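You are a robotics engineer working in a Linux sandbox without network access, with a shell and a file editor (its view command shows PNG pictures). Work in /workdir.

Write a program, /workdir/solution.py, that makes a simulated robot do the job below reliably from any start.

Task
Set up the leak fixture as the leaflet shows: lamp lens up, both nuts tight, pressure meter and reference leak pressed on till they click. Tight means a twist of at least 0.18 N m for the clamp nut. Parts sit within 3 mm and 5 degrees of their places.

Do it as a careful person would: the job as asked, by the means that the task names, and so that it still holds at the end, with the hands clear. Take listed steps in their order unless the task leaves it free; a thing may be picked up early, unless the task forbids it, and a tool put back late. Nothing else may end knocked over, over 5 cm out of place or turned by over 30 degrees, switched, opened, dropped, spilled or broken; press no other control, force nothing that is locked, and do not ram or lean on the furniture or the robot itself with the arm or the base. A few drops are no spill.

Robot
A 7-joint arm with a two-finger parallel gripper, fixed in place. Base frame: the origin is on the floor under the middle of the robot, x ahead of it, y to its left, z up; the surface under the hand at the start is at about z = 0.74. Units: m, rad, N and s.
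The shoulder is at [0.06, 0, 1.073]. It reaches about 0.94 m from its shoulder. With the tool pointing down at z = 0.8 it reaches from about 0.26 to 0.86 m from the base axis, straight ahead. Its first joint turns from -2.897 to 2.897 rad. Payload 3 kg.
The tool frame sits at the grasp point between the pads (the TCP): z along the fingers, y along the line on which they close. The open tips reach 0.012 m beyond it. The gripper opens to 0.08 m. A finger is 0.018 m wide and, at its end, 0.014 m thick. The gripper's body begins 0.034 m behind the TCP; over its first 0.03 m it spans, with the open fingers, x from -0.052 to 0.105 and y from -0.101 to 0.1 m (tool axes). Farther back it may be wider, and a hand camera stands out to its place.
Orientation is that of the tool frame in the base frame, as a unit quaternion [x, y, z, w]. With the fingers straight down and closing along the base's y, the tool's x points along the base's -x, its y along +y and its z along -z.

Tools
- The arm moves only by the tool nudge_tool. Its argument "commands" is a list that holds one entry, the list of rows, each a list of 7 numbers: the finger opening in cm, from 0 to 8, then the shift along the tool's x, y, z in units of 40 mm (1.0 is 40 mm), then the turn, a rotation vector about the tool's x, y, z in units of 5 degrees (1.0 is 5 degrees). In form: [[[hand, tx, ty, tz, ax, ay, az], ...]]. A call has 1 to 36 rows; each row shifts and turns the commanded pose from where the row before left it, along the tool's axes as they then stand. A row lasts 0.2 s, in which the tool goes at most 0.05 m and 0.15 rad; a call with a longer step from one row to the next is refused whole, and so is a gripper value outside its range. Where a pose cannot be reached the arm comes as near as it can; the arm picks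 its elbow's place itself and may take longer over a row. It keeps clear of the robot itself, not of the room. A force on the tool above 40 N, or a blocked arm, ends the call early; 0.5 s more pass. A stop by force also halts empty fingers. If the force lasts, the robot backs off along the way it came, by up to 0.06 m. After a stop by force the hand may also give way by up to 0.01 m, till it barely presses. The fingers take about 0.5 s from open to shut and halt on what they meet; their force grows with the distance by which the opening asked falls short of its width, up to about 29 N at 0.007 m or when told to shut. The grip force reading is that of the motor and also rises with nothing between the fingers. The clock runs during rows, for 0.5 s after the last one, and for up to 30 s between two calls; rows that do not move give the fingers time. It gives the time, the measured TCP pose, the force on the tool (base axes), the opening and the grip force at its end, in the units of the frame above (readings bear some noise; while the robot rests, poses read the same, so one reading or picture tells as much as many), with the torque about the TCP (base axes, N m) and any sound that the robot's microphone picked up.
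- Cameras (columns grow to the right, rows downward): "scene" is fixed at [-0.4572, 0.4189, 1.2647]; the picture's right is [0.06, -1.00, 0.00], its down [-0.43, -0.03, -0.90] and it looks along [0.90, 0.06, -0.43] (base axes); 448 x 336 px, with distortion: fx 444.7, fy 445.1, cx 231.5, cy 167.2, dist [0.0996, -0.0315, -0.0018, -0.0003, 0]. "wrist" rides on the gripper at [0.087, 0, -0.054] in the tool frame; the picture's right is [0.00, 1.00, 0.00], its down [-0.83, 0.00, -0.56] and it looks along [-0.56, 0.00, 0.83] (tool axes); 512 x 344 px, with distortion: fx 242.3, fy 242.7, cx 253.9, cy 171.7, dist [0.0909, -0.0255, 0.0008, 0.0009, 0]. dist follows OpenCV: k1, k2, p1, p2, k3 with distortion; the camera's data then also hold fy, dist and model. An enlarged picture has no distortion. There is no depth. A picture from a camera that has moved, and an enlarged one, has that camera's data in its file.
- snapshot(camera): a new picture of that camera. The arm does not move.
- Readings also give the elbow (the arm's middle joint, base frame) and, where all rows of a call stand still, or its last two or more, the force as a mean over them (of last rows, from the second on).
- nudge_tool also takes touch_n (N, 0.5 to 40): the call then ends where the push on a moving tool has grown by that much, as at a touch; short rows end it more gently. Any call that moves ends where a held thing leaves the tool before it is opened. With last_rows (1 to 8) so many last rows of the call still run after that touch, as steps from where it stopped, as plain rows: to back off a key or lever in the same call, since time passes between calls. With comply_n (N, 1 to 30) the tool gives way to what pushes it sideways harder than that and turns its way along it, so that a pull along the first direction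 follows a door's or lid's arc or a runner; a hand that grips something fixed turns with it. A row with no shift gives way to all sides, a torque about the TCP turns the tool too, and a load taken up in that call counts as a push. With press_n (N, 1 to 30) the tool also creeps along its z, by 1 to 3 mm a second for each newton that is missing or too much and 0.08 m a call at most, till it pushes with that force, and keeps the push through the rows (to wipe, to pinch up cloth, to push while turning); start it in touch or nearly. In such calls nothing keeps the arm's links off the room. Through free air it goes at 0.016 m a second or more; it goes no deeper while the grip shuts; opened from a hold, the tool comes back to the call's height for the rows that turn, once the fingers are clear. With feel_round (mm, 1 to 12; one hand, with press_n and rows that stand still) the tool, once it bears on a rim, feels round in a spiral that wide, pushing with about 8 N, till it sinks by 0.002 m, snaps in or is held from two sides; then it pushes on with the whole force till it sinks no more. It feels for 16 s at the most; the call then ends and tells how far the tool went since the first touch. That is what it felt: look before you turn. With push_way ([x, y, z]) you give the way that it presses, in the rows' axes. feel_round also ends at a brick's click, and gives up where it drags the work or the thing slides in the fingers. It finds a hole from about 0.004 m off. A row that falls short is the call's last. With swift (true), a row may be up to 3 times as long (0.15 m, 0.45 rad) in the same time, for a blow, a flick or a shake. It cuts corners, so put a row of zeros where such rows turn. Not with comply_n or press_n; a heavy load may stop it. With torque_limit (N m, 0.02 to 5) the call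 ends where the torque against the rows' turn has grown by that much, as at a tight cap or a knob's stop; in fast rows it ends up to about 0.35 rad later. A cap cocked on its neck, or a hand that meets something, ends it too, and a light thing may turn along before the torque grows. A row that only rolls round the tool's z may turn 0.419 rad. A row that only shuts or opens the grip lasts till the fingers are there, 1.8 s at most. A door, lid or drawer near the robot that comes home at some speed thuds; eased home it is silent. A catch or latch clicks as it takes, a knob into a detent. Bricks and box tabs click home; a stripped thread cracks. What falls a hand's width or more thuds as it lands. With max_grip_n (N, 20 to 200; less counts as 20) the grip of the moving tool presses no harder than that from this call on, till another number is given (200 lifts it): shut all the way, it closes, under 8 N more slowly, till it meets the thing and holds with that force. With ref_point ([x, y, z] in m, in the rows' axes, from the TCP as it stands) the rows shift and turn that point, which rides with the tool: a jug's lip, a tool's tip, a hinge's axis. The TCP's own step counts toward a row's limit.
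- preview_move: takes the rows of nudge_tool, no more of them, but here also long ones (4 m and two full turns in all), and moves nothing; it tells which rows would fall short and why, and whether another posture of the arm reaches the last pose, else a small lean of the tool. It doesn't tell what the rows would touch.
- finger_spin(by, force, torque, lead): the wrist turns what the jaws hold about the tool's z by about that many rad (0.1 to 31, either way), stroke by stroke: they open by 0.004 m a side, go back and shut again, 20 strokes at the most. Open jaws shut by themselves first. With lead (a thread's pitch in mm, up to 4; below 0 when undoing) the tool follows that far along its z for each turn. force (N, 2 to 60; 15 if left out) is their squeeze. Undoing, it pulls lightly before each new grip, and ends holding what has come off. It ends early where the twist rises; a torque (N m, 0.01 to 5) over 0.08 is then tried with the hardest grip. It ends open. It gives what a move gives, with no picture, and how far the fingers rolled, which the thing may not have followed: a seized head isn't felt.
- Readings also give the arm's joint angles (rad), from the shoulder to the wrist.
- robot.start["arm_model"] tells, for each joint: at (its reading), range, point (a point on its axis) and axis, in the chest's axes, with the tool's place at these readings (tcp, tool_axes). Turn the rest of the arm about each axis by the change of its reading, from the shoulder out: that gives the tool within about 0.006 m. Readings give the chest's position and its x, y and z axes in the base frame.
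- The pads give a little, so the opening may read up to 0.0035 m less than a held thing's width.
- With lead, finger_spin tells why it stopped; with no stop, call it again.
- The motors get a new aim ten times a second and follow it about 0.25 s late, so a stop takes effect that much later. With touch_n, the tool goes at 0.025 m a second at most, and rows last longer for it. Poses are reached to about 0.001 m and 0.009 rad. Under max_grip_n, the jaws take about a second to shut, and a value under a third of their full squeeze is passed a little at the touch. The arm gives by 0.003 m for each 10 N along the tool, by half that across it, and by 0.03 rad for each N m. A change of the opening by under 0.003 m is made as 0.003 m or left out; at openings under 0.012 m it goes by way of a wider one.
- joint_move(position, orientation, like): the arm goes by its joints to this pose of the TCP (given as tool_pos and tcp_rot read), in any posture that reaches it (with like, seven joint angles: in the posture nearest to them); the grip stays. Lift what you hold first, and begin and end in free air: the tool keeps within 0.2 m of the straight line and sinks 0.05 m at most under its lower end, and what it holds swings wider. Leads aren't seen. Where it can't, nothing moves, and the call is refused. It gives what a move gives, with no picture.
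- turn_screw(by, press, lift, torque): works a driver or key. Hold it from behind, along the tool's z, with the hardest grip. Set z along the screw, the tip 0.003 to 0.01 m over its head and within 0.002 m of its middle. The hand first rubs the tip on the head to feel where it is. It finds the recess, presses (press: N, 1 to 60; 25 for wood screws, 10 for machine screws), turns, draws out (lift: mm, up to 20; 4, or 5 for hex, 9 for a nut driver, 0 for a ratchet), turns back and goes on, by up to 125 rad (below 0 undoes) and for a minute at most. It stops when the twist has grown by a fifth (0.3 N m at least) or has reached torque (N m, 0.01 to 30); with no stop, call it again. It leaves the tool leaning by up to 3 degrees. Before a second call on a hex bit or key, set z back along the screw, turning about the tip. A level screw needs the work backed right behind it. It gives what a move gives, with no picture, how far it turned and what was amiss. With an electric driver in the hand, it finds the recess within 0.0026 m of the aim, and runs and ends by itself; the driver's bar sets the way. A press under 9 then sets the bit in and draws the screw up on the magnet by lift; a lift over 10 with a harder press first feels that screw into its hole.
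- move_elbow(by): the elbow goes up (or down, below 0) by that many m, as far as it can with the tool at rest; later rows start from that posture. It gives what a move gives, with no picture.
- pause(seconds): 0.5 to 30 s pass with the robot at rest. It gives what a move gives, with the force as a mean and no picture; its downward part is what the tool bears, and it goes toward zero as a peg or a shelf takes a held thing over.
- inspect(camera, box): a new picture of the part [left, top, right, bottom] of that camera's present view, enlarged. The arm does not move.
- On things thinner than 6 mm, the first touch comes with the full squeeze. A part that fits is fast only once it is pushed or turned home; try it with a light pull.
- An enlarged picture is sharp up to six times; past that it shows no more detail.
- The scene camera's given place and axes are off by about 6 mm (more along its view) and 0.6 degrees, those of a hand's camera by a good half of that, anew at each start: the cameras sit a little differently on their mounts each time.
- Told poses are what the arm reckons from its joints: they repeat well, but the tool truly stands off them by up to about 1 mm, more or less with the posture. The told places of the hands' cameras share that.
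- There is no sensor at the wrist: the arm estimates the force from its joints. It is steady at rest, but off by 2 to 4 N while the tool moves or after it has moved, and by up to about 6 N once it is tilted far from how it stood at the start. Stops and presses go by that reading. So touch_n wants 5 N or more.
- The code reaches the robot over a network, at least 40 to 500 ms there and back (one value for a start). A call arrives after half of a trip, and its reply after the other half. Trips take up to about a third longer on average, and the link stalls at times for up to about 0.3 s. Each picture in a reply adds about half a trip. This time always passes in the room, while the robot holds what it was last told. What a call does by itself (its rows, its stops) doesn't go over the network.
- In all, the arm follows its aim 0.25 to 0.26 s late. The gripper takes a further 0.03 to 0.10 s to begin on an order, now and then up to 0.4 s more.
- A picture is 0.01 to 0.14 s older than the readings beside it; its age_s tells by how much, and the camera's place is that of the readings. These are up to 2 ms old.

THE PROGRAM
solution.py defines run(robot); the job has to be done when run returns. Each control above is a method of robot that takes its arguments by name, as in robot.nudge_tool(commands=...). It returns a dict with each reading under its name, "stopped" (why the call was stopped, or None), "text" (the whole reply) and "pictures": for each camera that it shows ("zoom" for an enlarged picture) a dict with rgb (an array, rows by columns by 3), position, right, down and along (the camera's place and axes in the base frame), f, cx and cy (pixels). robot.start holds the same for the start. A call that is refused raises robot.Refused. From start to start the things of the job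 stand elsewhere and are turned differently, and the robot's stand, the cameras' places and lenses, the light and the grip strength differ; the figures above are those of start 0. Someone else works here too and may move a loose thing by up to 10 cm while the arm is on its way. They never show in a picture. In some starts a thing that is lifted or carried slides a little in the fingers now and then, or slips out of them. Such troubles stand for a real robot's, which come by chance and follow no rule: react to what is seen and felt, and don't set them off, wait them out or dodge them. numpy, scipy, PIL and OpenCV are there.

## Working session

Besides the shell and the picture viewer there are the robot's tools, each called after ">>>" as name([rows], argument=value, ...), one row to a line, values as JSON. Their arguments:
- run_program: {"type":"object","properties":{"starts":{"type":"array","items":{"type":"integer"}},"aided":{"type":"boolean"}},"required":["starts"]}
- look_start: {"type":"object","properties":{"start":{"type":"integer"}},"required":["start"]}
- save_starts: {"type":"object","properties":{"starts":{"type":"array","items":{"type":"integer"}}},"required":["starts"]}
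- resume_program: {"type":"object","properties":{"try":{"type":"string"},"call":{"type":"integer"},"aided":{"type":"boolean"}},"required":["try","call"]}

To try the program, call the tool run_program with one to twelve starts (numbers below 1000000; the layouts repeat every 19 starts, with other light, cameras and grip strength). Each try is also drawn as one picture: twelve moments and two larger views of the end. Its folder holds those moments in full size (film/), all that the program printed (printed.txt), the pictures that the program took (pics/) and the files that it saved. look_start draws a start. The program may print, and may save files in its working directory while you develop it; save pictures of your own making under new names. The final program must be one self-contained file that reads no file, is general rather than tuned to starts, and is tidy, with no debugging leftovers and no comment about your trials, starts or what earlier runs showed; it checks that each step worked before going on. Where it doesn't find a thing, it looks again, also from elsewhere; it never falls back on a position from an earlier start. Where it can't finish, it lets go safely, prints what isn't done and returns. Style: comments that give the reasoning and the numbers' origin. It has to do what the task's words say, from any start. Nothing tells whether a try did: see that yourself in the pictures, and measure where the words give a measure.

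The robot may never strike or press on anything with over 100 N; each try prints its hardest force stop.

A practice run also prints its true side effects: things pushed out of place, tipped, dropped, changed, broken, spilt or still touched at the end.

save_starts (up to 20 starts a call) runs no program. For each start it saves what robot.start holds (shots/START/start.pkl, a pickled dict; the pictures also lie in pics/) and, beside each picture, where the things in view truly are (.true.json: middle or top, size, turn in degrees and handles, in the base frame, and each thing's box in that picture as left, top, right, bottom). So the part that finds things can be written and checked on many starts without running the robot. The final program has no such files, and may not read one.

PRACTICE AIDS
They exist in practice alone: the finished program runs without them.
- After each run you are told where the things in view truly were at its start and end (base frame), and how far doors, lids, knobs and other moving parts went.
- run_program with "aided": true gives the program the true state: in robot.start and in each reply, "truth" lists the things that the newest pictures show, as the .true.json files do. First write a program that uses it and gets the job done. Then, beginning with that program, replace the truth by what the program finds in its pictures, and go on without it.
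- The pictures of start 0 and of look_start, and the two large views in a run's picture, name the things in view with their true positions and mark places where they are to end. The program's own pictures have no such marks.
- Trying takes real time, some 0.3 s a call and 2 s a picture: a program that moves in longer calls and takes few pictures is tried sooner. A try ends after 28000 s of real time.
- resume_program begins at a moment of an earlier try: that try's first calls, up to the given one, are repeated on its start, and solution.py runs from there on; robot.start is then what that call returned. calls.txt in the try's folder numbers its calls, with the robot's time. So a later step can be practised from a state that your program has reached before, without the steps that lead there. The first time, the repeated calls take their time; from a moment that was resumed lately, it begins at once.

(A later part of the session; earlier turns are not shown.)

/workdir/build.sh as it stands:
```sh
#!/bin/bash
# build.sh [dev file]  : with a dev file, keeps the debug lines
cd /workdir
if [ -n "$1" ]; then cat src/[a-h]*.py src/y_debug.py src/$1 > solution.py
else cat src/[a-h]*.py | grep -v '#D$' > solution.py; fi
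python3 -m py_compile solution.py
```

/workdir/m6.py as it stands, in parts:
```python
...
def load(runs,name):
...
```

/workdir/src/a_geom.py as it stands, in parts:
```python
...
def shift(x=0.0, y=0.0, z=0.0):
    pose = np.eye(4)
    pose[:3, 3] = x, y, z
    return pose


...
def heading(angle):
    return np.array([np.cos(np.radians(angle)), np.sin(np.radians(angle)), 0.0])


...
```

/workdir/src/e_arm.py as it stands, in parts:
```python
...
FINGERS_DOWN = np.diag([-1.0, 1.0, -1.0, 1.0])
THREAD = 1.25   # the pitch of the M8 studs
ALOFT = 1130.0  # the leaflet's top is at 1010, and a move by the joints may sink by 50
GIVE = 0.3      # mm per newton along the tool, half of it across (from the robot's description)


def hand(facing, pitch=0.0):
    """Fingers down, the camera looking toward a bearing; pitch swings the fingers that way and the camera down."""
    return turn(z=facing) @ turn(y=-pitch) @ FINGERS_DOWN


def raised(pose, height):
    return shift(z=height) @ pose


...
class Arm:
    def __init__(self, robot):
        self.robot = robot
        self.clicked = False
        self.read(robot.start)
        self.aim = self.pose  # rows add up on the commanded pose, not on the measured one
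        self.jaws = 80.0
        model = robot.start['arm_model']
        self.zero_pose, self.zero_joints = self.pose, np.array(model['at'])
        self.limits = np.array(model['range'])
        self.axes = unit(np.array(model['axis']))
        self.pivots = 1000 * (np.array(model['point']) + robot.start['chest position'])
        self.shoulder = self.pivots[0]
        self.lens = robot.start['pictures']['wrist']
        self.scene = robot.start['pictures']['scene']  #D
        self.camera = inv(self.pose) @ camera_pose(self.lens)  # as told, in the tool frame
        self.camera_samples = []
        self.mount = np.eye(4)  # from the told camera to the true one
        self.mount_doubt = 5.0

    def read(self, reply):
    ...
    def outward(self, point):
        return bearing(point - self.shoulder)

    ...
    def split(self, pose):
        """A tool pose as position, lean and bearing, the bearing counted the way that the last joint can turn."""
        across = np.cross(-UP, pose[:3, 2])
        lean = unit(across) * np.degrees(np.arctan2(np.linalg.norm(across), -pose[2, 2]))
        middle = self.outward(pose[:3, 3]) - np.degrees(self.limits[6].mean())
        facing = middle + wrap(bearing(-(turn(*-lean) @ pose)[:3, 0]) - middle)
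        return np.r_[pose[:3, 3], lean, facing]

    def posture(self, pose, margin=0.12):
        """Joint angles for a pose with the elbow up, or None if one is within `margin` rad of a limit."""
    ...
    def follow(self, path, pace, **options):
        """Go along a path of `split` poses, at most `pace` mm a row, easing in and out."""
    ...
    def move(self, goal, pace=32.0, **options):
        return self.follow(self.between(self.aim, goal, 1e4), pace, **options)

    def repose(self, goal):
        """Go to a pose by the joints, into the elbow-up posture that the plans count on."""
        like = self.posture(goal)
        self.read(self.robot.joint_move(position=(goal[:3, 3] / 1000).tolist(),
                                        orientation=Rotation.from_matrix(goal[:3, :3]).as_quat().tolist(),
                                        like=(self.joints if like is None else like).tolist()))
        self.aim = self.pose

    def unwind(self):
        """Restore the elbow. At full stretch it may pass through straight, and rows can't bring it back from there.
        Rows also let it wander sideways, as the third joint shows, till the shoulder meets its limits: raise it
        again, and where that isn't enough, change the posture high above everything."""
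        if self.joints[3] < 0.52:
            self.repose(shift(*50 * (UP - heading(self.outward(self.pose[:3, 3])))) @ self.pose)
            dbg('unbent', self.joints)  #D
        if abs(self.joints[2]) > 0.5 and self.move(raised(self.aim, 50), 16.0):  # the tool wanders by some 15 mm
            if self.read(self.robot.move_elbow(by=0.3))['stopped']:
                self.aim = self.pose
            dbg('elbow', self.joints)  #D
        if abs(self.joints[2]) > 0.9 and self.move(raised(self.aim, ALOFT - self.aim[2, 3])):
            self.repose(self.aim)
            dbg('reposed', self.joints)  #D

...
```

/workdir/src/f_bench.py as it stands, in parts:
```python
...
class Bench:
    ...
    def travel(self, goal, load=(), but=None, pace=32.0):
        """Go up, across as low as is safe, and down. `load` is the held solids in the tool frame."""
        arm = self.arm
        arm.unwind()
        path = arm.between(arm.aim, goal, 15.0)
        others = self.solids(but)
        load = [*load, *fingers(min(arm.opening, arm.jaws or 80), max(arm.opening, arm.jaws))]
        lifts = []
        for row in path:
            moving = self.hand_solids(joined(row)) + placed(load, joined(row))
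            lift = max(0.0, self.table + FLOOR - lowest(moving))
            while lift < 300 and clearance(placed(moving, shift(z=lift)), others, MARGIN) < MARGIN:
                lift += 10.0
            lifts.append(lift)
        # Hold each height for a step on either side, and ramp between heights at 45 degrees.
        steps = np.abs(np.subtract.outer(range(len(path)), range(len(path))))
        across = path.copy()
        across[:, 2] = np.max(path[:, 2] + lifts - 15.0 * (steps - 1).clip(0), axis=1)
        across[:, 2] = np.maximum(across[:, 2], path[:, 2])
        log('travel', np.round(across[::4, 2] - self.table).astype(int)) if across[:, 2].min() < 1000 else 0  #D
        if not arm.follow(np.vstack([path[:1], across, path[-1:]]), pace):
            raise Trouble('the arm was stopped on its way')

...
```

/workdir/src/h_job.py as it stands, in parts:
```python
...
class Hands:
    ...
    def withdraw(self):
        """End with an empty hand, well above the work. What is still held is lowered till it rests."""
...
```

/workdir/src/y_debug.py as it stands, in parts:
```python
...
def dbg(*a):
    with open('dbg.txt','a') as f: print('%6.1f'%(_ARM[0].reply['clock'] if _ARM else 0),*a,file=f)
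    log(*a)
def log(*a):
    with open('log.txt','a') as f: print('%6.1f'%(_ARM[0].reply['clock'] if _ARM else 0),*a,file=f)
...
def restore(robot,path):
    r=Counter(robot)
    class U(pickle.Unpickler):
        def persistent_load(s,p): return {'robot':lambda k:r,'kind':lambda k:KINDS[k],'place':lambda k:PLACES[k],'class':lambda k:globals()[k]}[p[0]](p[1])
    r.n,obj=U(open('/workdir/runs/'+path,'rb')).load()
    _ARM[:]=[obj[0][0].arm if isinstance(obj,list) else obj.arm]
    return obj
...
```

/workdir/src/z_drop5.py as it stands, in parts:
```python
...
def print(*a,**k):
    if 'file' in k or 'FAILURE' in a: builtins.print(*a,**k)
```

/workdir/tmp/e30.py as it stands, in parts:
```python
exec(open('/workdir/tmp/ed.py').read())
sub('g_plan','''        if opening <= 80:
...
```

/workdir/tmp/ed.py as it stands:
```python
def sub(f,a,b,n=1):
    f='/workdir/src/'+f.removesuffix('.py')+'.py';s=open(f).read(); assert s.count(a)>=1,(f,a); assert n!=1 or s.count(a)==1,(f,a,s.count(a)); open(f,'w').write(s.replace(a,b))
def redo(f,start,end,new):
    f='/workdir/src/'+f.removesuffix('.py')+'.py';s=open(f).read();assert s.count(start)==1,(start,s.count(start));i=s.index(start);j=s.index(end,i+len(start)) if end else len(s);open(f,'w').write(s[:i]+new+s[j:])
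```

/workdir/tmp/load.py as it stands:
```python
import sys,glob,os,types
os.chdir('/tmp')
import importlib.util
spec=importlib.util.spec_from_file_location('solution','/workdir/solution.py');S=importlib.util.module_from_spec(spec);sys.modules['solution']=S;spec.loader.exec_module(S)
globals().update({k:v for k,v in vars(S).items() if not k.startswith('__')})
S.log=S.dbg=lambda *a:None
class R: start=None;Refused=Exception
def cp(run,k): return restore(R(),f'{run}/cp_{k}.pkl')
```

View /workdir/runs/081_start181/film.png

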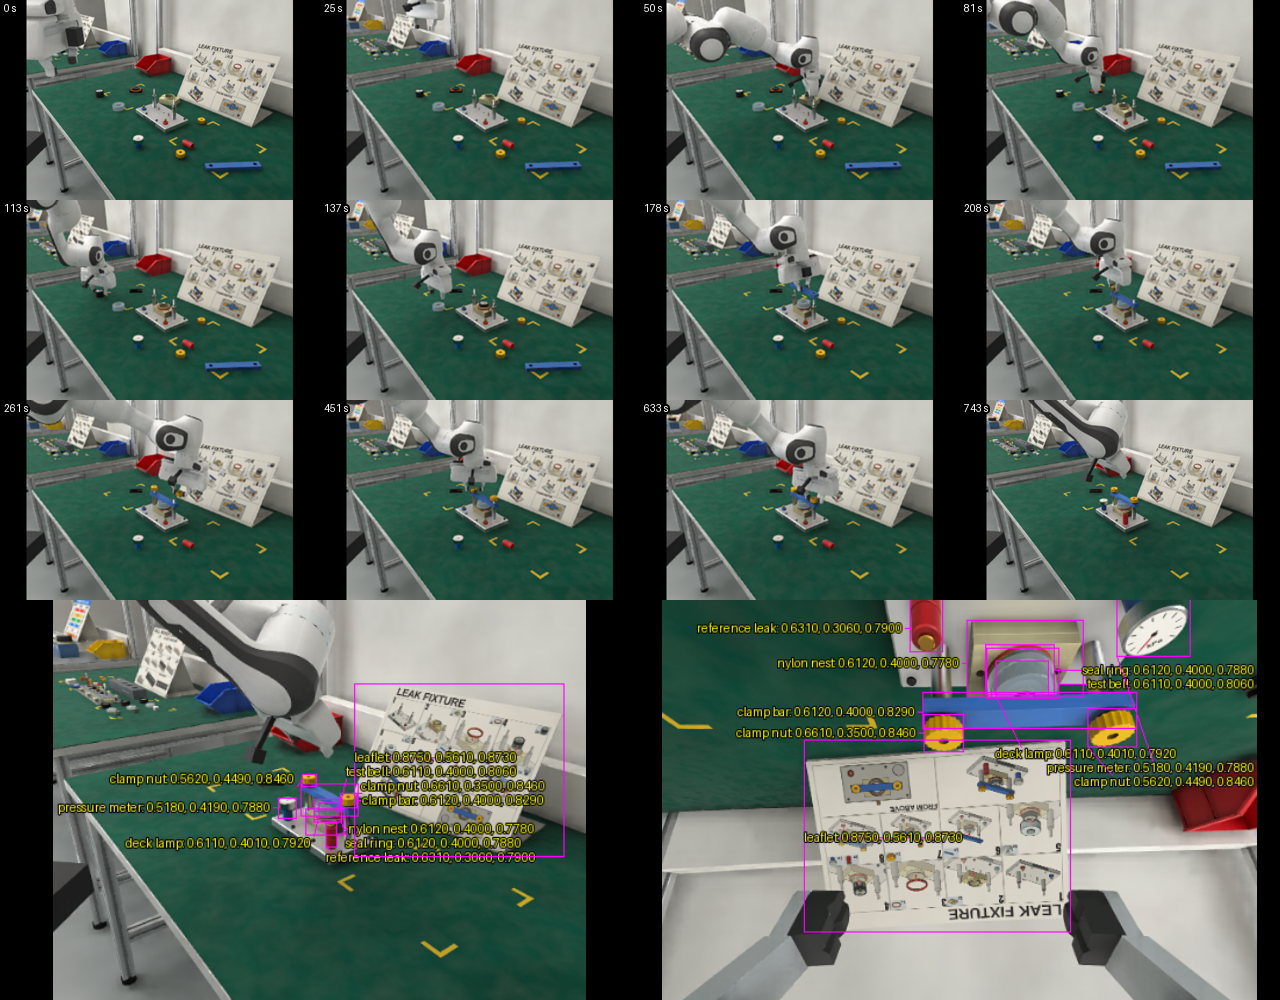

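```bash
cd /workdir && cat > tmp/q.py <<'EOF'
import glob,re,numpy as np
exec(open('/workdir/tmp/load.py').read())
print(cp('081_start181',1).arm.limits.round(2).tolist())
rows=[]
for d in sorted(glob.glob('/workdir/runs/0[678]*_start*/log.txt')):
    Q=np.array([[float(x) for x in m.split()] for m in re.findall(r' Q (.*?) EQ',open(d).read())])
    if len(Q)==0: continue
    k=np.abs(Q[:,4]).argmax()
    rows.append((abs(Q[k,4]),d.split('/')[3],k,len(Q),Q[k].tolist(),Q[:,5].min()))
rows.sort(reverse=True)
print(len(rows))
for r in rows[:22]: print(*r[1:])
print(np.sort([r[5] for r in rows])[:25])
EOF
python3 tmp/q.py; grep -A3 'plan reference' runs/081_start181/dbg.txt | tail -5 | cut -c1-120; awk '$1>=700 && $1<=724' runs/081_start181/log.txt | grep -E 'nudge|elbow' | sed 's/ -> / /; s/\[.*\] Q/Q/' | cut -c1-140
```

```text
[[-2.86, 2.86], [-1.73, 1.73], [-2.86, 2.86], [0.1, 3.04], [-2.86, 2.86], [-0.58, 3.12], [-3.65, 2.08]]
130
063_start0 38 195 [0.76, 0.36, 0.3, 2.48, 2.53, 0.71, -2.17] -0.04
064_start0 25 125 [1.06, 0.42, -0.2, 2.67, 2.46, 1.49, -2.17] 0.16
081_start181 161 173 [-0.51, 1.14, 0.86, 1.81, -2.43, 0.08, 1.3] -0.57
077_start5 253 380 [0.59, 0.51, -0.04, 2.28, 2.4, 0.11, -2.52] -0.33
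079_start162 54 181 [0.35, 0.95, 0.7, 1.94, -2.32, 0.09, 1.42] -0.6
064_start4 141 184 [0.08, 0.55, -0.16, 2.15, 1.8, 1.0, -1.05] 0.34
070_start2 33 148 [0.81, 0.47, 0.33, 2.24, 1.78, 0.09, -2.25] 0.09
064_start3 32 163 [1.41, 0.38, -0.61, 2.48, 1.75, 0.55, -2.34] 0.17
077_start11 325 400 [1.34, 0.35, -0.22, 2.32, -1.58, 0.77, -0.6] -0.46
070_start6 290 344 [0.94, 0.6, -0.31, 2.2, 1.54, 1.13, 0.42] -0.5
078_start142 178 217 [0.04, 0.3, 0.77, 2.42, 1.53, 0.3, -2.3] -0.43
068_start120 124 160 [1.91, 1.5, -1.49, 1.58, 1.51, 1.49, 2.07] 0.39
063_start4 82 180 [0.38, 0.56, -0.04, 2.1, -1.46, 1.02, 1.02] -0.45
061_start81 179 213 [0.78, 0.65, -0.33, 2.13, 1.43, 1.23, 0.4] -0.27
067_start105 172 188 [0.4, 0.86, -0.05, 1.7, -1.39, 0.63, -0.9] -0.41
061_start86 199 216 [0.36, 0.72, 0.0, 1.78, -1.37, 0.68, -0.98] -0.42
078_start143 142 174 [0.46, 0.86, -0.12, 1.7, -1.36, 0.59, -0.9] 0.03
068_start124 201 234 [0.43, 0.72, -0.07, 1.78, -1.31, 0.64, -0.99] -0.58
070_start3 179 338 [0.09, 0.48, 0.01, 2.28, 1.3, 0.82, -1.04] -0.1
061_start88 148 193 [0.3, 0.76, 0.09, 1.72, 1.29, 0.79, 0.9] 0.29
078_start144 160 170 [0.77, 0.82, -0.01, 1.69, 1.25, 1.3, 0.66] 0.39
077_start3 194 354 [0.33, 0.39, 0.2, 2.45, 1.24, 0.76, -1.13] -0.36
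[-0.6  -0.58 -0.57 -0.55 -0.5  -0.47 -0.46 -0.45 -0.45 -0.44 -0.43 -0.42 -0.42 -0.41 -0.41 -0.39 -0.39 -0.39 -0.38 -0.38 -0.38 -0.38 -0.38 -0.37 -0.36]
 696.4 plan reference leak True (-45, 0, 0, 0) 0 28 r 690
 705.6 gauge reference leak [-1.6 -0.8 -4.6  0.1 -0.   0. ] 1.0
 710.9 closed 20.5 39.8 [ 0.5 -0.3 -1. ]
 721.5 hold 0.74 [-0.8  0.   0.5  0.1 -0.1 -0.1]
 705.6 #287 nudge_tool {} 3 707.4 0.0356 0.1 Q 0.35 0.8 0.02 1.73 -1.4 0.68 -0.93 EQ 
 707.4 #288 nudge_tool {'touch_n': 8} 9 709.8 0.0356 0.1 Q 0.36 0.86 0.0 1.7 -1.43 0.67 -0.89 EQ 
 709.8 #290 nudge_tool {'max_grip_n': 200} 1 710.9 0.0205 39.8 Q 0.36 0.86 0.0 1.7 -1.43 0.67 -0.89 EQ 
 710.9 #291 nudge_tool {} 3 712.1 0.0205 40.1 Q 0.36 0.83 0.01 1.71 -1.41 0.67 -0.91 EQ 
 712.1 #293 nudge_tool {} 36 720.6 0.0205 39.6 Q -0.47 1.0 0.82 1.84 -2.34 0.02 1.31 EQ 
 720.6 #294 nudge_tool {} 1 721.5 0.0205 39.9 Q -0.49 1.05 0.85 1.84 -2.38 0.05 1.32 EQ 
 721.5 #297 nudge_tool {} 3 723.4 0.0205 40.1 Q -0.49 1.08 0.85 1.83 -2.39 0.06 1.31 EQ 
 723.4 #299 nudge_tool {} 1 724.3 0.0205 40.2 Q -0.5 1.08 0.85 1.84 -2.39 0.06 1.31 EQ 
```

```bash
cd /workdir && cat src/z_res.py; cat > tmp/e31.py <<'EOF'
exec(open('/workdir/tmp/ed.py').read())
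redo('e_arm','''        """Restore the elbow. At full''','''        if self.joints[3] < 0.52:''',
'''        """Restore the posture. At full stretch the elbow may pass through straight, and rows can't bring it back from
        there. Rows also let it wander sideways, as the third joint shows, till the shoulder meets its limits: raise it
        again. Where that isn't enough, or rows get stuck with the wrist turned over, go by the joints from high up."""
''')
redo('e_arm','''        if abs(self.joints[2]) > 0.9 and self.move''','''            dbg('reposed\'''',
'''        if abs(self.joints[2]) > 0.9 or self.is_stuck:
            self.is_stuck, out = False, self.outward(self.pose[:3, 3])
            self.move(raised(self.aim, ALOFT - self.aim[2, 3]))
            if self.pose[2, 3] > OVER_FIXTURE:  # toward the base, away from the leaflet
                self.repose(shift(*self.shoulder[:2], ALOFT) @ shift(*450 * heading(out)) @ hand(out))
''')
sub('e_arm','''THREAD = 1.25   # the pitch of the M8 studs
ALOFT = 1130.0  # the leaflet's top is at 1010, and a move by the joints may sink by 50
GIVE = 0.3      # mm''','''THREAD = 1.25         # the pitch of the M8 studs
ALOFT = 1130.0        # a move by the joints may sink by 50: the leaflet's top is at 1010, ...
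OVER_FIXTURE = 960.0  # ... the nuts' at 865, and a held part hangs up to 45 under the TCP
GIVE = 0.3            # mm''')
sub('e_arm',"        self.clicked = False\n","        self.clicked = self.is_stuck = False\n")
sub('f_bench','''        if not arm.follow(np.vstack([path[:1], across, path[-1:]]), pace):
            raise''','''        arm.is_stuck = not arm.follow(np.vstack([path[:1], across, path[-1:]]), pace)
        if arm.is_stuck:
            raise''')
EOF
python3 tmp/e31.py; cat > src/z_wd.py <<'EOF'


def run(robot):
    hands=restore(robot,'081_start181/cp_12.pkl');arm=hands.arm;arm.is_stuck=False
    arm.read(robot.start);arm.aim=arm.pose;arm.jaws=arm.opening
    for _ in range(3):
        try:
            hands.withdraw();break
        except (Trouble, robot.Refused) as trouble: print(f'withdraw: {trouble}')
    print(arm.joints,arm.pose[:3,3])
EOF
./build.sh z_wd.py; sed -n '/def unwind/,/def line_up/p' src/e_arm.py
```

```text
SPIN=False
import os
def run(robot):
    # resume just after a practice drop: the state is that of the checkpoint before the step
    import glob
    clock=robot.start['clock'];best=None
    for d in glob.glob('/workdir/runs/'+RUN+'_start*'):
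        step=None
        for l in open(d+'/log.txt'):
            w=l.split()
            if len(w)>2 and w[1]=='CHECKPOINT': step=w[2]
            if len(w)>2 and w[1].startswith('#') and 'Q' in w and abs(float(w[0])-clock)<0.3:
                q=np.array(w[w.index('Q')+1:w.index('EQ')],float);e=np.abs(q-robot.start['joint angles']).max()
                if best is None or e<best[0]: best=(e,os.path.basename(d),step)
    hands=restore(robot,f'{best[1]}/cp_{best[2]}.pkl');bench,arm=hands.bench,hands.arm
    arm.read(robot.start);arm.aim=arm.pose;arm.jaws=arm.opening
    s=steps_of(hands)[int(best[2])];dbg('RESUMED',best,s[0])
    t=[t for t in bench.things if t.kind is s[1].kind and not t.place][0];t.pose=arm.pose@shift(z=20);bench.forget(t)
    hands.visited=s[1]
    try:
        hands.recover(s[1]);_persist(hands,*s);print('OK')
    except Failure as f: print('FAILURE',f)
    finally: dump()
RUN='070'
    def unwind(self):
        """Restore the posture. At full stretch the elbow may pass through straight, and rows can't bring it back from
        there. Rows also let it wander sideways, as the third joint shows, till the shoulder meets its limits: raise it
        again. Where that isn't enough, or rows get stuck with the wrist turned over, go by the joints from high up."""
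        if self.joints[3] < 0.52:
            self.repose(shift(*50 * (UP - heading(self.outward(self.pose[:3, 3])))) @ self.pose)
            dbg('unbent', self.joints)  #D
        if abs(self.joints[2]) > 0.5 and self.move(raised(self.aim, 50), 16.0):  # the tool wanders by some 15 mm
            if self.read(self.robot.move_elbow(by=0.3))['stopped']:
                self.aim = self.pose
            dbg('elbow', self.joints)  #D
        if abs(self.joints[2]) > 0.9 or self.is_stuck:
            self.is_stuck, out = False, self.outward(self.pose[:3, 3])
            self.move(raised(self.aim, ALOFT - self.aim[2, 3]))
            if self.pose[2, 3] > OVER_FIXTURE:  # toward the base, away from the leaflet
                self.repose(shift(*self.shoulder[:2], ALOFT) @ shift(*450 * heading(out)) @ hand(out))
            dbg('reposed', self.joints)  #D

    def line_up(self, goal, tolerance, tries):
```

>>> resume_program(try="081_start181", call=307)

```text
start 181: the program ran to its end; ended at 747 s after 8 calls; force stops 0; side effects: none; picture: runs/082_start181/film.png
truly, at the start (base frame, m): nylon nest middle [0.62, 0.551, 0.758], turned -22.0 degrees; seal ring middle [0.421, 0.666, 0.755], turned 101.0 degrees; deck lamp middle [0.249, 0.578, 0.757], turned -25.0 degrees; test bell middle [0.391, 0.446, 0.755], turned 143.0 degrees; clamp bar middle [0.873, 0.092, 0.747], turned 11.0 degrees; pressure meter middle [0.552, 0.163, 0.759], turned 22.0 degrees; reference leak middle [0.727, 0.19, 0.751], turned 142.0 degrees; clamp nut middle [0.777, 0.363, 0.75], turned -99.0 degrees; clamp nut middle [0.705, 0.125, 0.75], turned -139.0 degrees
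truly, at the end (base frame, m): nylon nest middle [0.612, 0.4, 0.778], turned -45.0 degrees; seal ring middle [0.612, 0.4, 0.788], turned -172.0 degrees; deck lamp middle [0.611, 0.401, 0.792], turned -87.0 degrees; test bell middle [0.611, 0.4, 0.806], turned 99.0 degrees; clamp bar middle [0.612, 0.4, 0.829], turned -45.0 degrees; pressure meter middle [0.518, 0.419, 0.788], turned 174.0 degrees; reference leak middle [0.631, 0.306, 0.79], turned -128.0 degrees; clamp nut middle [0.661, 0.35, 0.846], turned 47.0 degrees; clamp nut middle [0.562, 0.449, 0.846], turned -131.0 degrees
withdraw: the arm was stopped on its way
[ 0.48  -0.052  0.009  2.021 -0.002  1.386 -0.003] [ 496.7  231.2 1099.3]
```

```bash
cd /workdir && ./build.sh && wc -l solution.py && awk 'length>120' solution.py | head; grep -nE "dbg\(|log\(|#D|RUMMAGED|snap\(" solution.py | head; python3 -c "import ast;ast.parse(open('solution.py').read());print('ok')"; grep -nE "open\(|pickle|truth|start [0-9]|trial|earlier run" solution.py | head -20
```

```text
2102 solution.py
ok
```

>>> run_program(starts=[188,189,190,191,192,193,194,195,196,197,198,199])

```text
start 188: the program ran to its end; ended at 965 s after 365 calls; force stops 0; side effects: none; picture: runs/083_start188/film.png
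truly, at the start (base frame, m): nylon nest middle [0.374, 0.587, 0.758], turned -168.0 degrees; seal ring middle [0.387, 0.732, 0.755], turned 105.0 degrees; deck lamp middle [0.523, 0.62, 0.757], turned 59.0 degrees; test bell middle [0.158, 0.629, 0.755], turned -67.0 degrees; clamp bar middle [0.485, 0.219, 0.747], turned 173.0 degrees; pressure meter middle [0.462, 0.36, 0.759], turned 145.0 degrees; reference leak middle [0.76, 0.413, 0.751], turned -19.0 degrees; clamp nut middle [0.664, 0.523, 0.75], turned 81.0 degrees; clamp nut middle [0.74, 0.263, 0.75], turned -49.0 degrees
truly, at the end (base frame, m): nylon nest middle [0.541, 0.471, 0.778], turned 135.0 degrees; seal ring middle [0.542, 0.47, 0.788], turned -179.0 degrees; deck lamp middle [0.54, 0.47, 0.792], turned 15.0 degrees; test bell middle [0.541, 0.47, 0.806], turned -136.0 degrees; clamp bar middle [0.541, 0.471, 0.829], turned 136.0 degrees; pressure meter middle [0.448, 0.49, 0.788], turned -173.0 degrees; reference leak middle [0.561, 0.377, 0.79], turned -63.0 degrees; clamp nut middle [0.59, 0.421, 0.846], turned -134.0 degrees; clamp nut middle [0.491, 0.52, 0.846], turned -45.0 degrees
fit the pressure meter: it slipped out of the fingers
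The fixture is set up.

start 189: the program ran to its end; ended at 721 s after 299 calls; force stops 0; side effects: none; picture: runs/083_start189/film.png
truly, at the start (base frame, m): nylon nest middle [0.413, 0.63, 0.758], turned -141.0 degrees; seal ring middle [0.362, 0.726, 0.755], turned 169.0 degrees; deck lamp middle [0.534, 0.578, 0.757], turned -4.0 degrees; test bell middle [0.344, 0.492, 0.755], turned -43.0 degrees; clamp bar middle [0.86, 0.35, 0.747], turned 129.0 degrees; pressure meter middle [0.692, 0.468, 0.759], turned 31.0 degrees; reference leak middle [0.709, 0.188, 0.751], turned 24.0 degrees; clamp nut middle [0.53, 0.126, 0.75], turned -129.0 degrees; clamp nut middle [0.826, 0.22, 0.75], turned -48.0 degrees
truly, at the end (base frame, m): nylon nest middle [0.576, 0.435, 0.778], turned 135.0 degrees; seal ring middle [0.576, 0.435, 0.788], turned 74.0 degrees; deck lamp middle [0.575, 0.435, 0.792], turned -49.0 degrees; test bell middle [0.577, 0.435, 0.806], turned -96.0 degrees; clamp bar middle [0.576, 0.436, 0.829], turned 135.0 degrees; pressure meter middle [0.483, 0.455, 0.788], turned 10.0 degrees; reference leak middle [0.596, 0.342, 0.79], turned -40.0 degrees; clamp nut middle [0.527, 0.484, 0.846], turned -130.0 degrees; clamp nut middle [0.626, 0.385, 0.846], turned -66.0 degrees
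The fixture is set up.

start 190: the program ran to its end; ended at 868 s after 305 calls; force stops 0; side effects: none; picture: runs/083_start190/film.png
truly, at the start (base frame, m): nylon nest middle [0.302, 0.602, 0.758], turned 61.0 degrees; seal ring middle [0.233, 0.748, 0.755], turned 157.0 degrees; deck lamp middle [0.132, 0.661, 0.757], turned 36.0 degrees; test bell middle [0.455, 0.704, 0.755], turned -133.0 degrees; clamp bar middle [0.805, 0.28, 0.747], turned 77.0 degrees; pressure meter middle [0.607, 0.147, 0.759], turned 138.0 degrees; reference leak middle [0.595, 0.336, 0.751], turned 59.0 degrees; clamp nut middle [0.644, 0.577, 0.75], turned 132.0 degrees; clamp nut middle [0.697, 0.521, 0.75], turned -71.0 degrees
truly, at the end (base frame, m): nylon nest middle [0.506, 0.506, 0.778], turned -45.0 degrees; seal ring middle [0.506, 0.506, 0.788], turned 178.0 degrees; deck lamp middle [0.506, 0.505, 0.792], turned 39.0 degrees; test bell middle [0.506, 0.506, 0.806], turned 166.0 degrees; clamp bar middle [0.506, 0.505, 0.829], turned 135.0 degrees; pressure meter middle [0.412, 0.525, 0.788], turned -49.0 degrees; reference leak middle [0.525, 0.412, 0.79], turned -64.0 degrees; clamp nut middle [0.555, 0.456, 0.846], turned 86.0 degrees; clamp nut middle [0.456, 0.555, 0.846], turned -80.0 degrees
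fit the pressure meter: it is not between the fingers
fit the pressure meter: it has to be taken another way
The fixture is set up.

start 191: the program ran to its end; ended at 892 s after 310 calls; force stops 0; side effects: none; picture: runs/083_start191/film.png
truly, at the start (base frame, m): nylon nest middle [0.365, 0.572, 0.758], turned -93.0 degrees; seal ring middle [0.214, 0.558, 0.755], turned 172.0 degrees; deck lamp middle [0.383, 0.462, 0.757], turned -45.0 degrees; test bell middle [0.455, 0.7, 0.755], turned -66.0 degrees; clamp bar middle [0.66, 0.292, 0.747], turned 33.0 degrees; pressure meter middle [0.715, 0.448, 0.759], turned 133.0 degrees; reference leak middle [0.773, 0.263, 0.751], turned 22.0 degrees; clamp nut middle [0.912, 0.25, 0.75], turned -119.0 degrees; clamp nut middle [0.831, 0.242, 0.75], turned 118.0 degrees
truly, at the end (base frame, m): nylon nest middle [0.576, 0.435, 0.778], turned -45.0 degrees; seal ring middle [0.576, 0.436, 0.788], turned 80.0 degrees; deck lamp middle [0.576, 0.435, 0.792], turned -97.0 degrees; test bell middle [0.576, 0.435, 0.806], turned -143.0 degrees; clamp bar middle [0.576, 0.435, 0.829], turned -45.0 degrees; pressure meter middle [0.483, 0.455, 0.788], turned 137.0 degrees; reference leak middle [0.596, 0.342, 0.79], turned -63.0 degrees; clamp nut middle [0.626, 0.385, 0.846], turned 118.0 degrees; clamp nut middle [0.527, 0.484, 0.846], turned 122.0 degrees
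The fixture is set up.

start 192: the program ran to its end; ended at 908 s after 339 calls; force stops 0; side effects: none; picture: runs/083_start192/film.png
truly, at the start (base frame, m): nylon nest middle [0.439, 0.74, 0.758], turned -106.0 degrees; seal ring middle [0.22, 0.755, 0.755], turned 120.0 degrees; deck lamp middle [0.575, 0.58, 0.757], turned -23.0 degrees; test bell middle [0.256, 0.633, 0.755], turned 107.0 degrees; clamp bar middle [0.755, 0.149, 0.747], turned -99.0 degrees; pressure meter middle [0.429, 0.411, 0.759], turned -124.0 degrees; reference leak middle [0.674, 0.501, 0.751], turned 40.0 degrees; clamp nut middle [0.584, 0.362, 0.75], turned 74.0 degrees; clamp nut middle [0.567, 0.293, 0.75], turned 139.0 degrees; seal rest middle [0.22, 0.755, 0.746], turned 30.0 degrees
truly, at the end (base frame, m): nylon nest middle [0.506, 0.506, 0.778], turned -45.0 degrees; seal ring middle [0.507, 0.506, 0.788], turned -172.0 degrees; deck lamp middle [0.507, 0.506, 0.792], turned 11.0 degrees; test bell middle [0.507, 0.506, 0.806], turned 118.0 degrees; clamp bar middle [0.506, 0.506, 0.829], turned 135.0 degrees; pressure meter middle [0.412, 0.525, 0.788], turned 10.0 degrees; reference leak middle [0.525, 0.412, 0.79], turned -63.0 degrees; clamp nut middle [0.555, 0.456, 0.846], turned 119.0 degrees; clamp nut middle [0.456, 0.555, 0.846], turned 141.0 degrees
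fit the bar: it slipped out of the fingers
fit the reference leak: it slipped out of the fingers
The fixture is set up.

start 193: the program ran to its end; ended at 717 s after 296 calls; force stops 0; side effects: none; picture: runs/083_start193/film.png
truly, at the start (base frame, m): nylon nest middle [0.435, 0.562, 0.758], turned 105.0 degrees; seal ring middle [0.341, 0.476, 0.755], turned 159.0 degrees; deck lamp middle [0.638, 0.524, 0.757], turned 95.0 degrees; test bell middle [0.342, 0.7, 0.755], turned -1.0 degrees; clamp bar middle [0.448, 0.191, 0.747], turned -113.0 degrees; pressure meter middle [0.708, 0.251, 0.759], turned -64.0 degrees; reference leak middle [0.776, 0.021, 0.751], turned 136.0 degrees; clamp nut middle [0.695, 0.471, 0.75], turned -168.0 degrees; clamp nut middle [0.779, 0.228, 0.75], turned 172.0 degrees
truly, at the end (base frame, m): nylon nest middle [0.611, 0.399, 0.778], turned 135.0 degrees; seal ring middle [0.611, 0.399, 0.788], turned 90.0 degrees; deck lamp middle [0.61, 0.399, 0.792], turned 83.0 degrees; test bell middle [0.611, 0.399, 0.806], turned -62.0 degrees; clamp bar middle [0.612, 0.399, 0.829], turned 135.0 degrees; pressure meter middle [0.518, 0.419, 0.788], turned 131.0 degrees; reference leak middle [0.631, 0.306, 0.79], turned -38.0 degrees; clamp nut middle [0.661, 0.35, 0.846], turned -5.0 degrees; clamp nut middle [0.562, 0.449, 0.846], turned 169.0 degrees
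The fixture is set up.

start 194: the program ran to its end; ended at 703 s after 286 calls; force stops 0; side effects: none; picture: runs/083_start194/film.png
truly, at the start (base frame, m): nylon nest middle [0.481, 0.523, 0.758], turned -77.0 degrees; seal ring middle [0.251, 0.525, 0.755], turned 147.0 degrees; deck lamp middle [0.683, 0.497, 0.757], turned -112.0 degrees; test bell middle [0.403, 0.709, 0.755], turned 107.0 degrees; clamp bar middle [0.825, 0.28, 0.747], turned 141.0 degrees; pressure meter middle [0.775, 0.224, 0.759], turned 35.0 degrees; reference leak middle [0.529, 0.201, 0.751], turned -50.0 degrees; clamp nut middle [0.794, 0.036, 0.75], turned 90.0 degrees; clamp nut middle [0.699, 0.254, 0.75], turned -169.0 degrees
truly, at the end (base frame, m): nylon nest middle [0.612, 0.4, 0.778], turned -45.0 degrees; seal ring middle [0.612, 0.4, 0.788], turned 90.0 degrees; deck lamp middle [0.611, 0.4, 0.792], turned 123.0 degrees; test bell middle [0.611, 0.4, 0.806], turned 54.0 degrees; clamp bar middle [0.612, 0.4, 0.829], turned 135.0 degrees; pressure meter middle [0.518, 0.419, 0.788], turned 134.0 degrees; reference leak middle [0.631, 0.306, 0.79], turned -51.0 degrees; clamp nut middle [0.562, 0.449, 0.846], turned 106.0 degrees; clamp nut middle [0.661, 0.35, 0.846], turned -129.0 degrees
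The fixture is set up.

start 195: the program ran to its end; ended at 812 s after 295 calls; force stops 0; side effects: none; picture: runs/083_start195/film.png
truly, at the start (base frame, m): nylon nest middle [0.477, 0.686, 0.758], turned -26.0 degrees; seal ring middle [0.273, 0.516, 0.755], turned 108.0 degrees; deck lamp middle [0.422, 0.542, 0.757], turned 156.0 degrees; test bell middle [0.61, 0.566, 0.755], turned -77.0 degrees; clamp bar middle [0.804, 0.37, 0.747], turned -65.0 degrees; pressure meter middle [0.631, 0.207, 0.759], turned 153.0 degrees; reference leak middle [0.793, 0.055, 0.751], turned 177.0 degrees; clamp nut middle [0.715, 0.231, 0.75], turned 0.0 degrees; clamp nut middle [0.698, 0.485, 0.75], turned -120.0 degrees; seal rest middle [0.273, 0.516, 0.746], turned 18.0 degrees
truly, at the end (base frame, m): nylon nest middle [0.576, 0.435, 0.778], turned -45.0 degrees; seal ring middle [0.577, 0.435, 0.788], turned 84.0 degrees; deck lamp middle [0.576, 0.435, 0.792], turned 127.0 degrees; test bell middle [0.575, 0.435, 0.806], turned -90.0 degrees; clamp bar middle [0.577, 0.435, 0.829], turned -45.0 degrees; pressure meter middle [0.483, 0.455, 0.788], turned -51.0 degrees; reference leak middle [0.596, 0.342, 0.79], turned -43.0 degrees; clamp nut middle [0.527, 0.484, 0.846], turned 3.0 degrees; clamp nut middle [0.626, 0.385, 0.846], turned 16.0 degrees
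The fixture is set up.

start 196: the program ran to its end; ended at 774 s after 293 calls; force stops 0; side effects: none; picture: runs/083_start196/film.png
truly, at the start (base frame, m): nylon nest middle [0.303, 0.601, 0.758], turned -30.0 degrees; seal ring middle [0.228, 0.778, 0.755], turned 128.0 degrees; deck lamp middle [0.447, 0.702, 0.757], turned 107.0 degrees; test bell middle [0.571, 0.652, 0.755], turned -127.0 degrees; clamp bar middle [0.745, 0.277, 0.747], turned -71.0 degrees; pressure meter middle [0.436, 0.342, 0.759], turned 19.0 degrees; reference leak middle [0.644, 0.497, 0.751], turned -43.0 degrees; clamp nut middle [0.697, 0.517, 0.75], turned 170.0 degrees; clamp nut middle [0.606, 0.319, 0.75], turned 100.0 degrees
truly, at the end (base frame, m): nylon nest middle [0.506, 0.505, 0.778], turned -45.0 degrees; seal ring middle [0.505, 0.505, 0.788], turned -170.0 degrees; deck lamp middle [0.505, 0.505, 0.792], turned 167.0 degrees; test bell middle [0.505, 0.504, 0.806], turned -43.0 degrees; clamp bar middle [0.506, 0.505, 0.829], turned -44.0 degrees; pressure meter middle [0.412, 0.525, 0.788], turned 166.0 degrees; reference leak middle [0.525, 0.412, 0.79], turned -38.0 degrees; clamp nut middle [0.555, 0.456, 0.846], turned 142.0 degrees; clamp nut middle [0.456, 0.555, 0.846], turned 98.0 degrees
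fit the nut on the red side: it slipped out of the fingers
The fixture is set up.

start 197: the program ran to its end; ended at 732 s after 291 calls; force stops 0; side effects: none; picture: runs/083_start197/film.png
truly, at the start (base frame, m): nylon nest middle [0.598, 0.676, 0.758], turned -37.0 degrees; seal ring middle [0.339, 0.506, 0.755], turned 125.0 degrees; deck lamp middle [0.411, 0.395, 0.757], turned 3.0 degrees; test bell middle [0.471, 0.495, 0.755], turned 176.0 degrees; clamp bar middle [0.822, 0.123, 0.747], turned -108.0 degrees; pressure meter middle [0.669, 0.43, 0.759], turned -41.0 degrees; reference leak middle [0.551, 0.164, 0.751], turned -172.0 degrees; clamp nut middle [0.573, 0.514, 0.75], turned 106.0 degrees; clamp nut middle [0.719, 0.171, 0.75], turned -2.0 degrees; seal rest middle [0.339, 0.506, 0.746], turned 35.0 degrees
truly, at the end (base frame, m): nylon nest middle [0.647, 0.365, 0.778], turned -45.0 degrees; seal ring middle [0.647, 0.365, 0.788], turned 88.0 degrees; deck lamp middle [0.647, 0.365, 0.792], turned -41.0 degrees; test bell middle [0.648, 0.365, 0.806], turned 133.0 degrees; clamp bar middle [0.647, 0.364, 0.829], turned 135.0 degrees; pressure meter middle [0.554, 0.384, 0.788], turned 74.0 degrees; reference leak middle [0.667, 0.271, 0.79], turned -49.0 degrees; clamp nut middle [0.697, 0.315, 0.846], turned 48.0 degrees; clamp nut middle [0.598, 0.414, 0.846], turned 10.0 degrees
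The fixture is set up.

start 198: the program ran to its end; ended at 786 s after 294 calls; force stops 0; side effects: none; picture: runs/083_start198/film.png
truly, at the start (base frame, m): nylon nest middle [0.282, 0.563, 0.758], turned 15.0 degrees; seal ring middle [0.344, 0.679, 0.755], turned 113.0 degrees; deck lamp middle [0.475, 0.64, 0.757], turned -58.0 degrees; test bell middle [0.617, 0.535, 0.755], turned 78.0 degrees; clamp bar middle [0.763, 0.35, 0.747], turned 94.0 degrees; pressure meter middle [0.553, 0.248, 0.759], turned 168.0 degrees; reference leak middle [0.829, 0.13, 0.751], turned 34.0 degrees; clamp nut middle [0.496, 0.343, 0.75], turned -162.0 degrees; clamp nut middle [0.683, 0.453, 0.75], turned -174.0 degrees
truly, at the end (base frame, m): nylon nest middle [0.541, 0.471, 0.778], turned -45.0 degrees; seal ring middle [0.542, 0.471, 0.788], turned -177.0 degrees; deck lamp middle [0.54, 0.471, 0.792], turned -110.0 degrees; test bell middle [0.54, 0.471, 0.806], turned -110.0 degrees; clamp bar middle [0.541, 0.471, 0.829], turned -45.0 degrees; pressure meter middle [0.448, 0.49, 0.788], turned -36.0 degrees; reference leak middle [0.561, 0.377, 0.79], turned -63.0 degrees; clamp nut middle [0.59, 0.421, 0.846], turned 149.0 degrees; clamp nut middle [0.491, 0.52, 0.846], turned 158.0 degrees
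The fixture is set up.

start 199: the program ran to its end; ended at 797 s after 282 calls; force stops 0; side effects: none; picture: runs/083_start199/film.png
truly, at the start (base frame, m): nylon nest middle [0.2, 0.648, 0.758], turned -83.0 degrees; seal ring middle [0.18, 0.784, 0.755], turned 167.0 degrees; deck lamp middle [0.321, 0.746, 0.757], turned 149.0 degrees; test bell middle [0.533, 0.671, 0.755], turned -103.0 degrees; clamp bar middle [0.679, 0.237, 0.747], turned -116.0 degrees; pressure meter middle [0.518, 0.33, 0.759], turned 40.0 degrees; reference leak middle [0.618, 0.383, 0.751], turned 59.0 degrees; clamp nut middle [0.457, 0.299, 0.75], turned 175.0 degrees; clamp nut middle [0.36, 0.398, 0.75], turned -97.0 degrees
truly, at the end (base frame, m): nylon nest middle [0.435, 0.576, 0.778], turned -45.0 degrees; seal ring middle [0.436, 0.576, 0.788], turned -141.0 degrees; deck lamp middle [0.436, 0.576, 0.792], turned 170.0 degrees; test bell middle [0.436, 0.577, 0.806], turned 141.0 degrees; clamp bar middle [0.435, 0.577, 0.829], turned -45.0 degrees; pressure meter middle [0.342, 0.596, 0.788], turned -164.0 degrees; reference leak middle [0.455, 0.483, 0.79], turned -40.0 degrees; clamp nut middle [0.385, 0.626, 0.846], turned 169.0 degrees; clamp nut middle [0.484, 0.527, 0.846], turned -122.0 degrees
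The fixture is set up.
```

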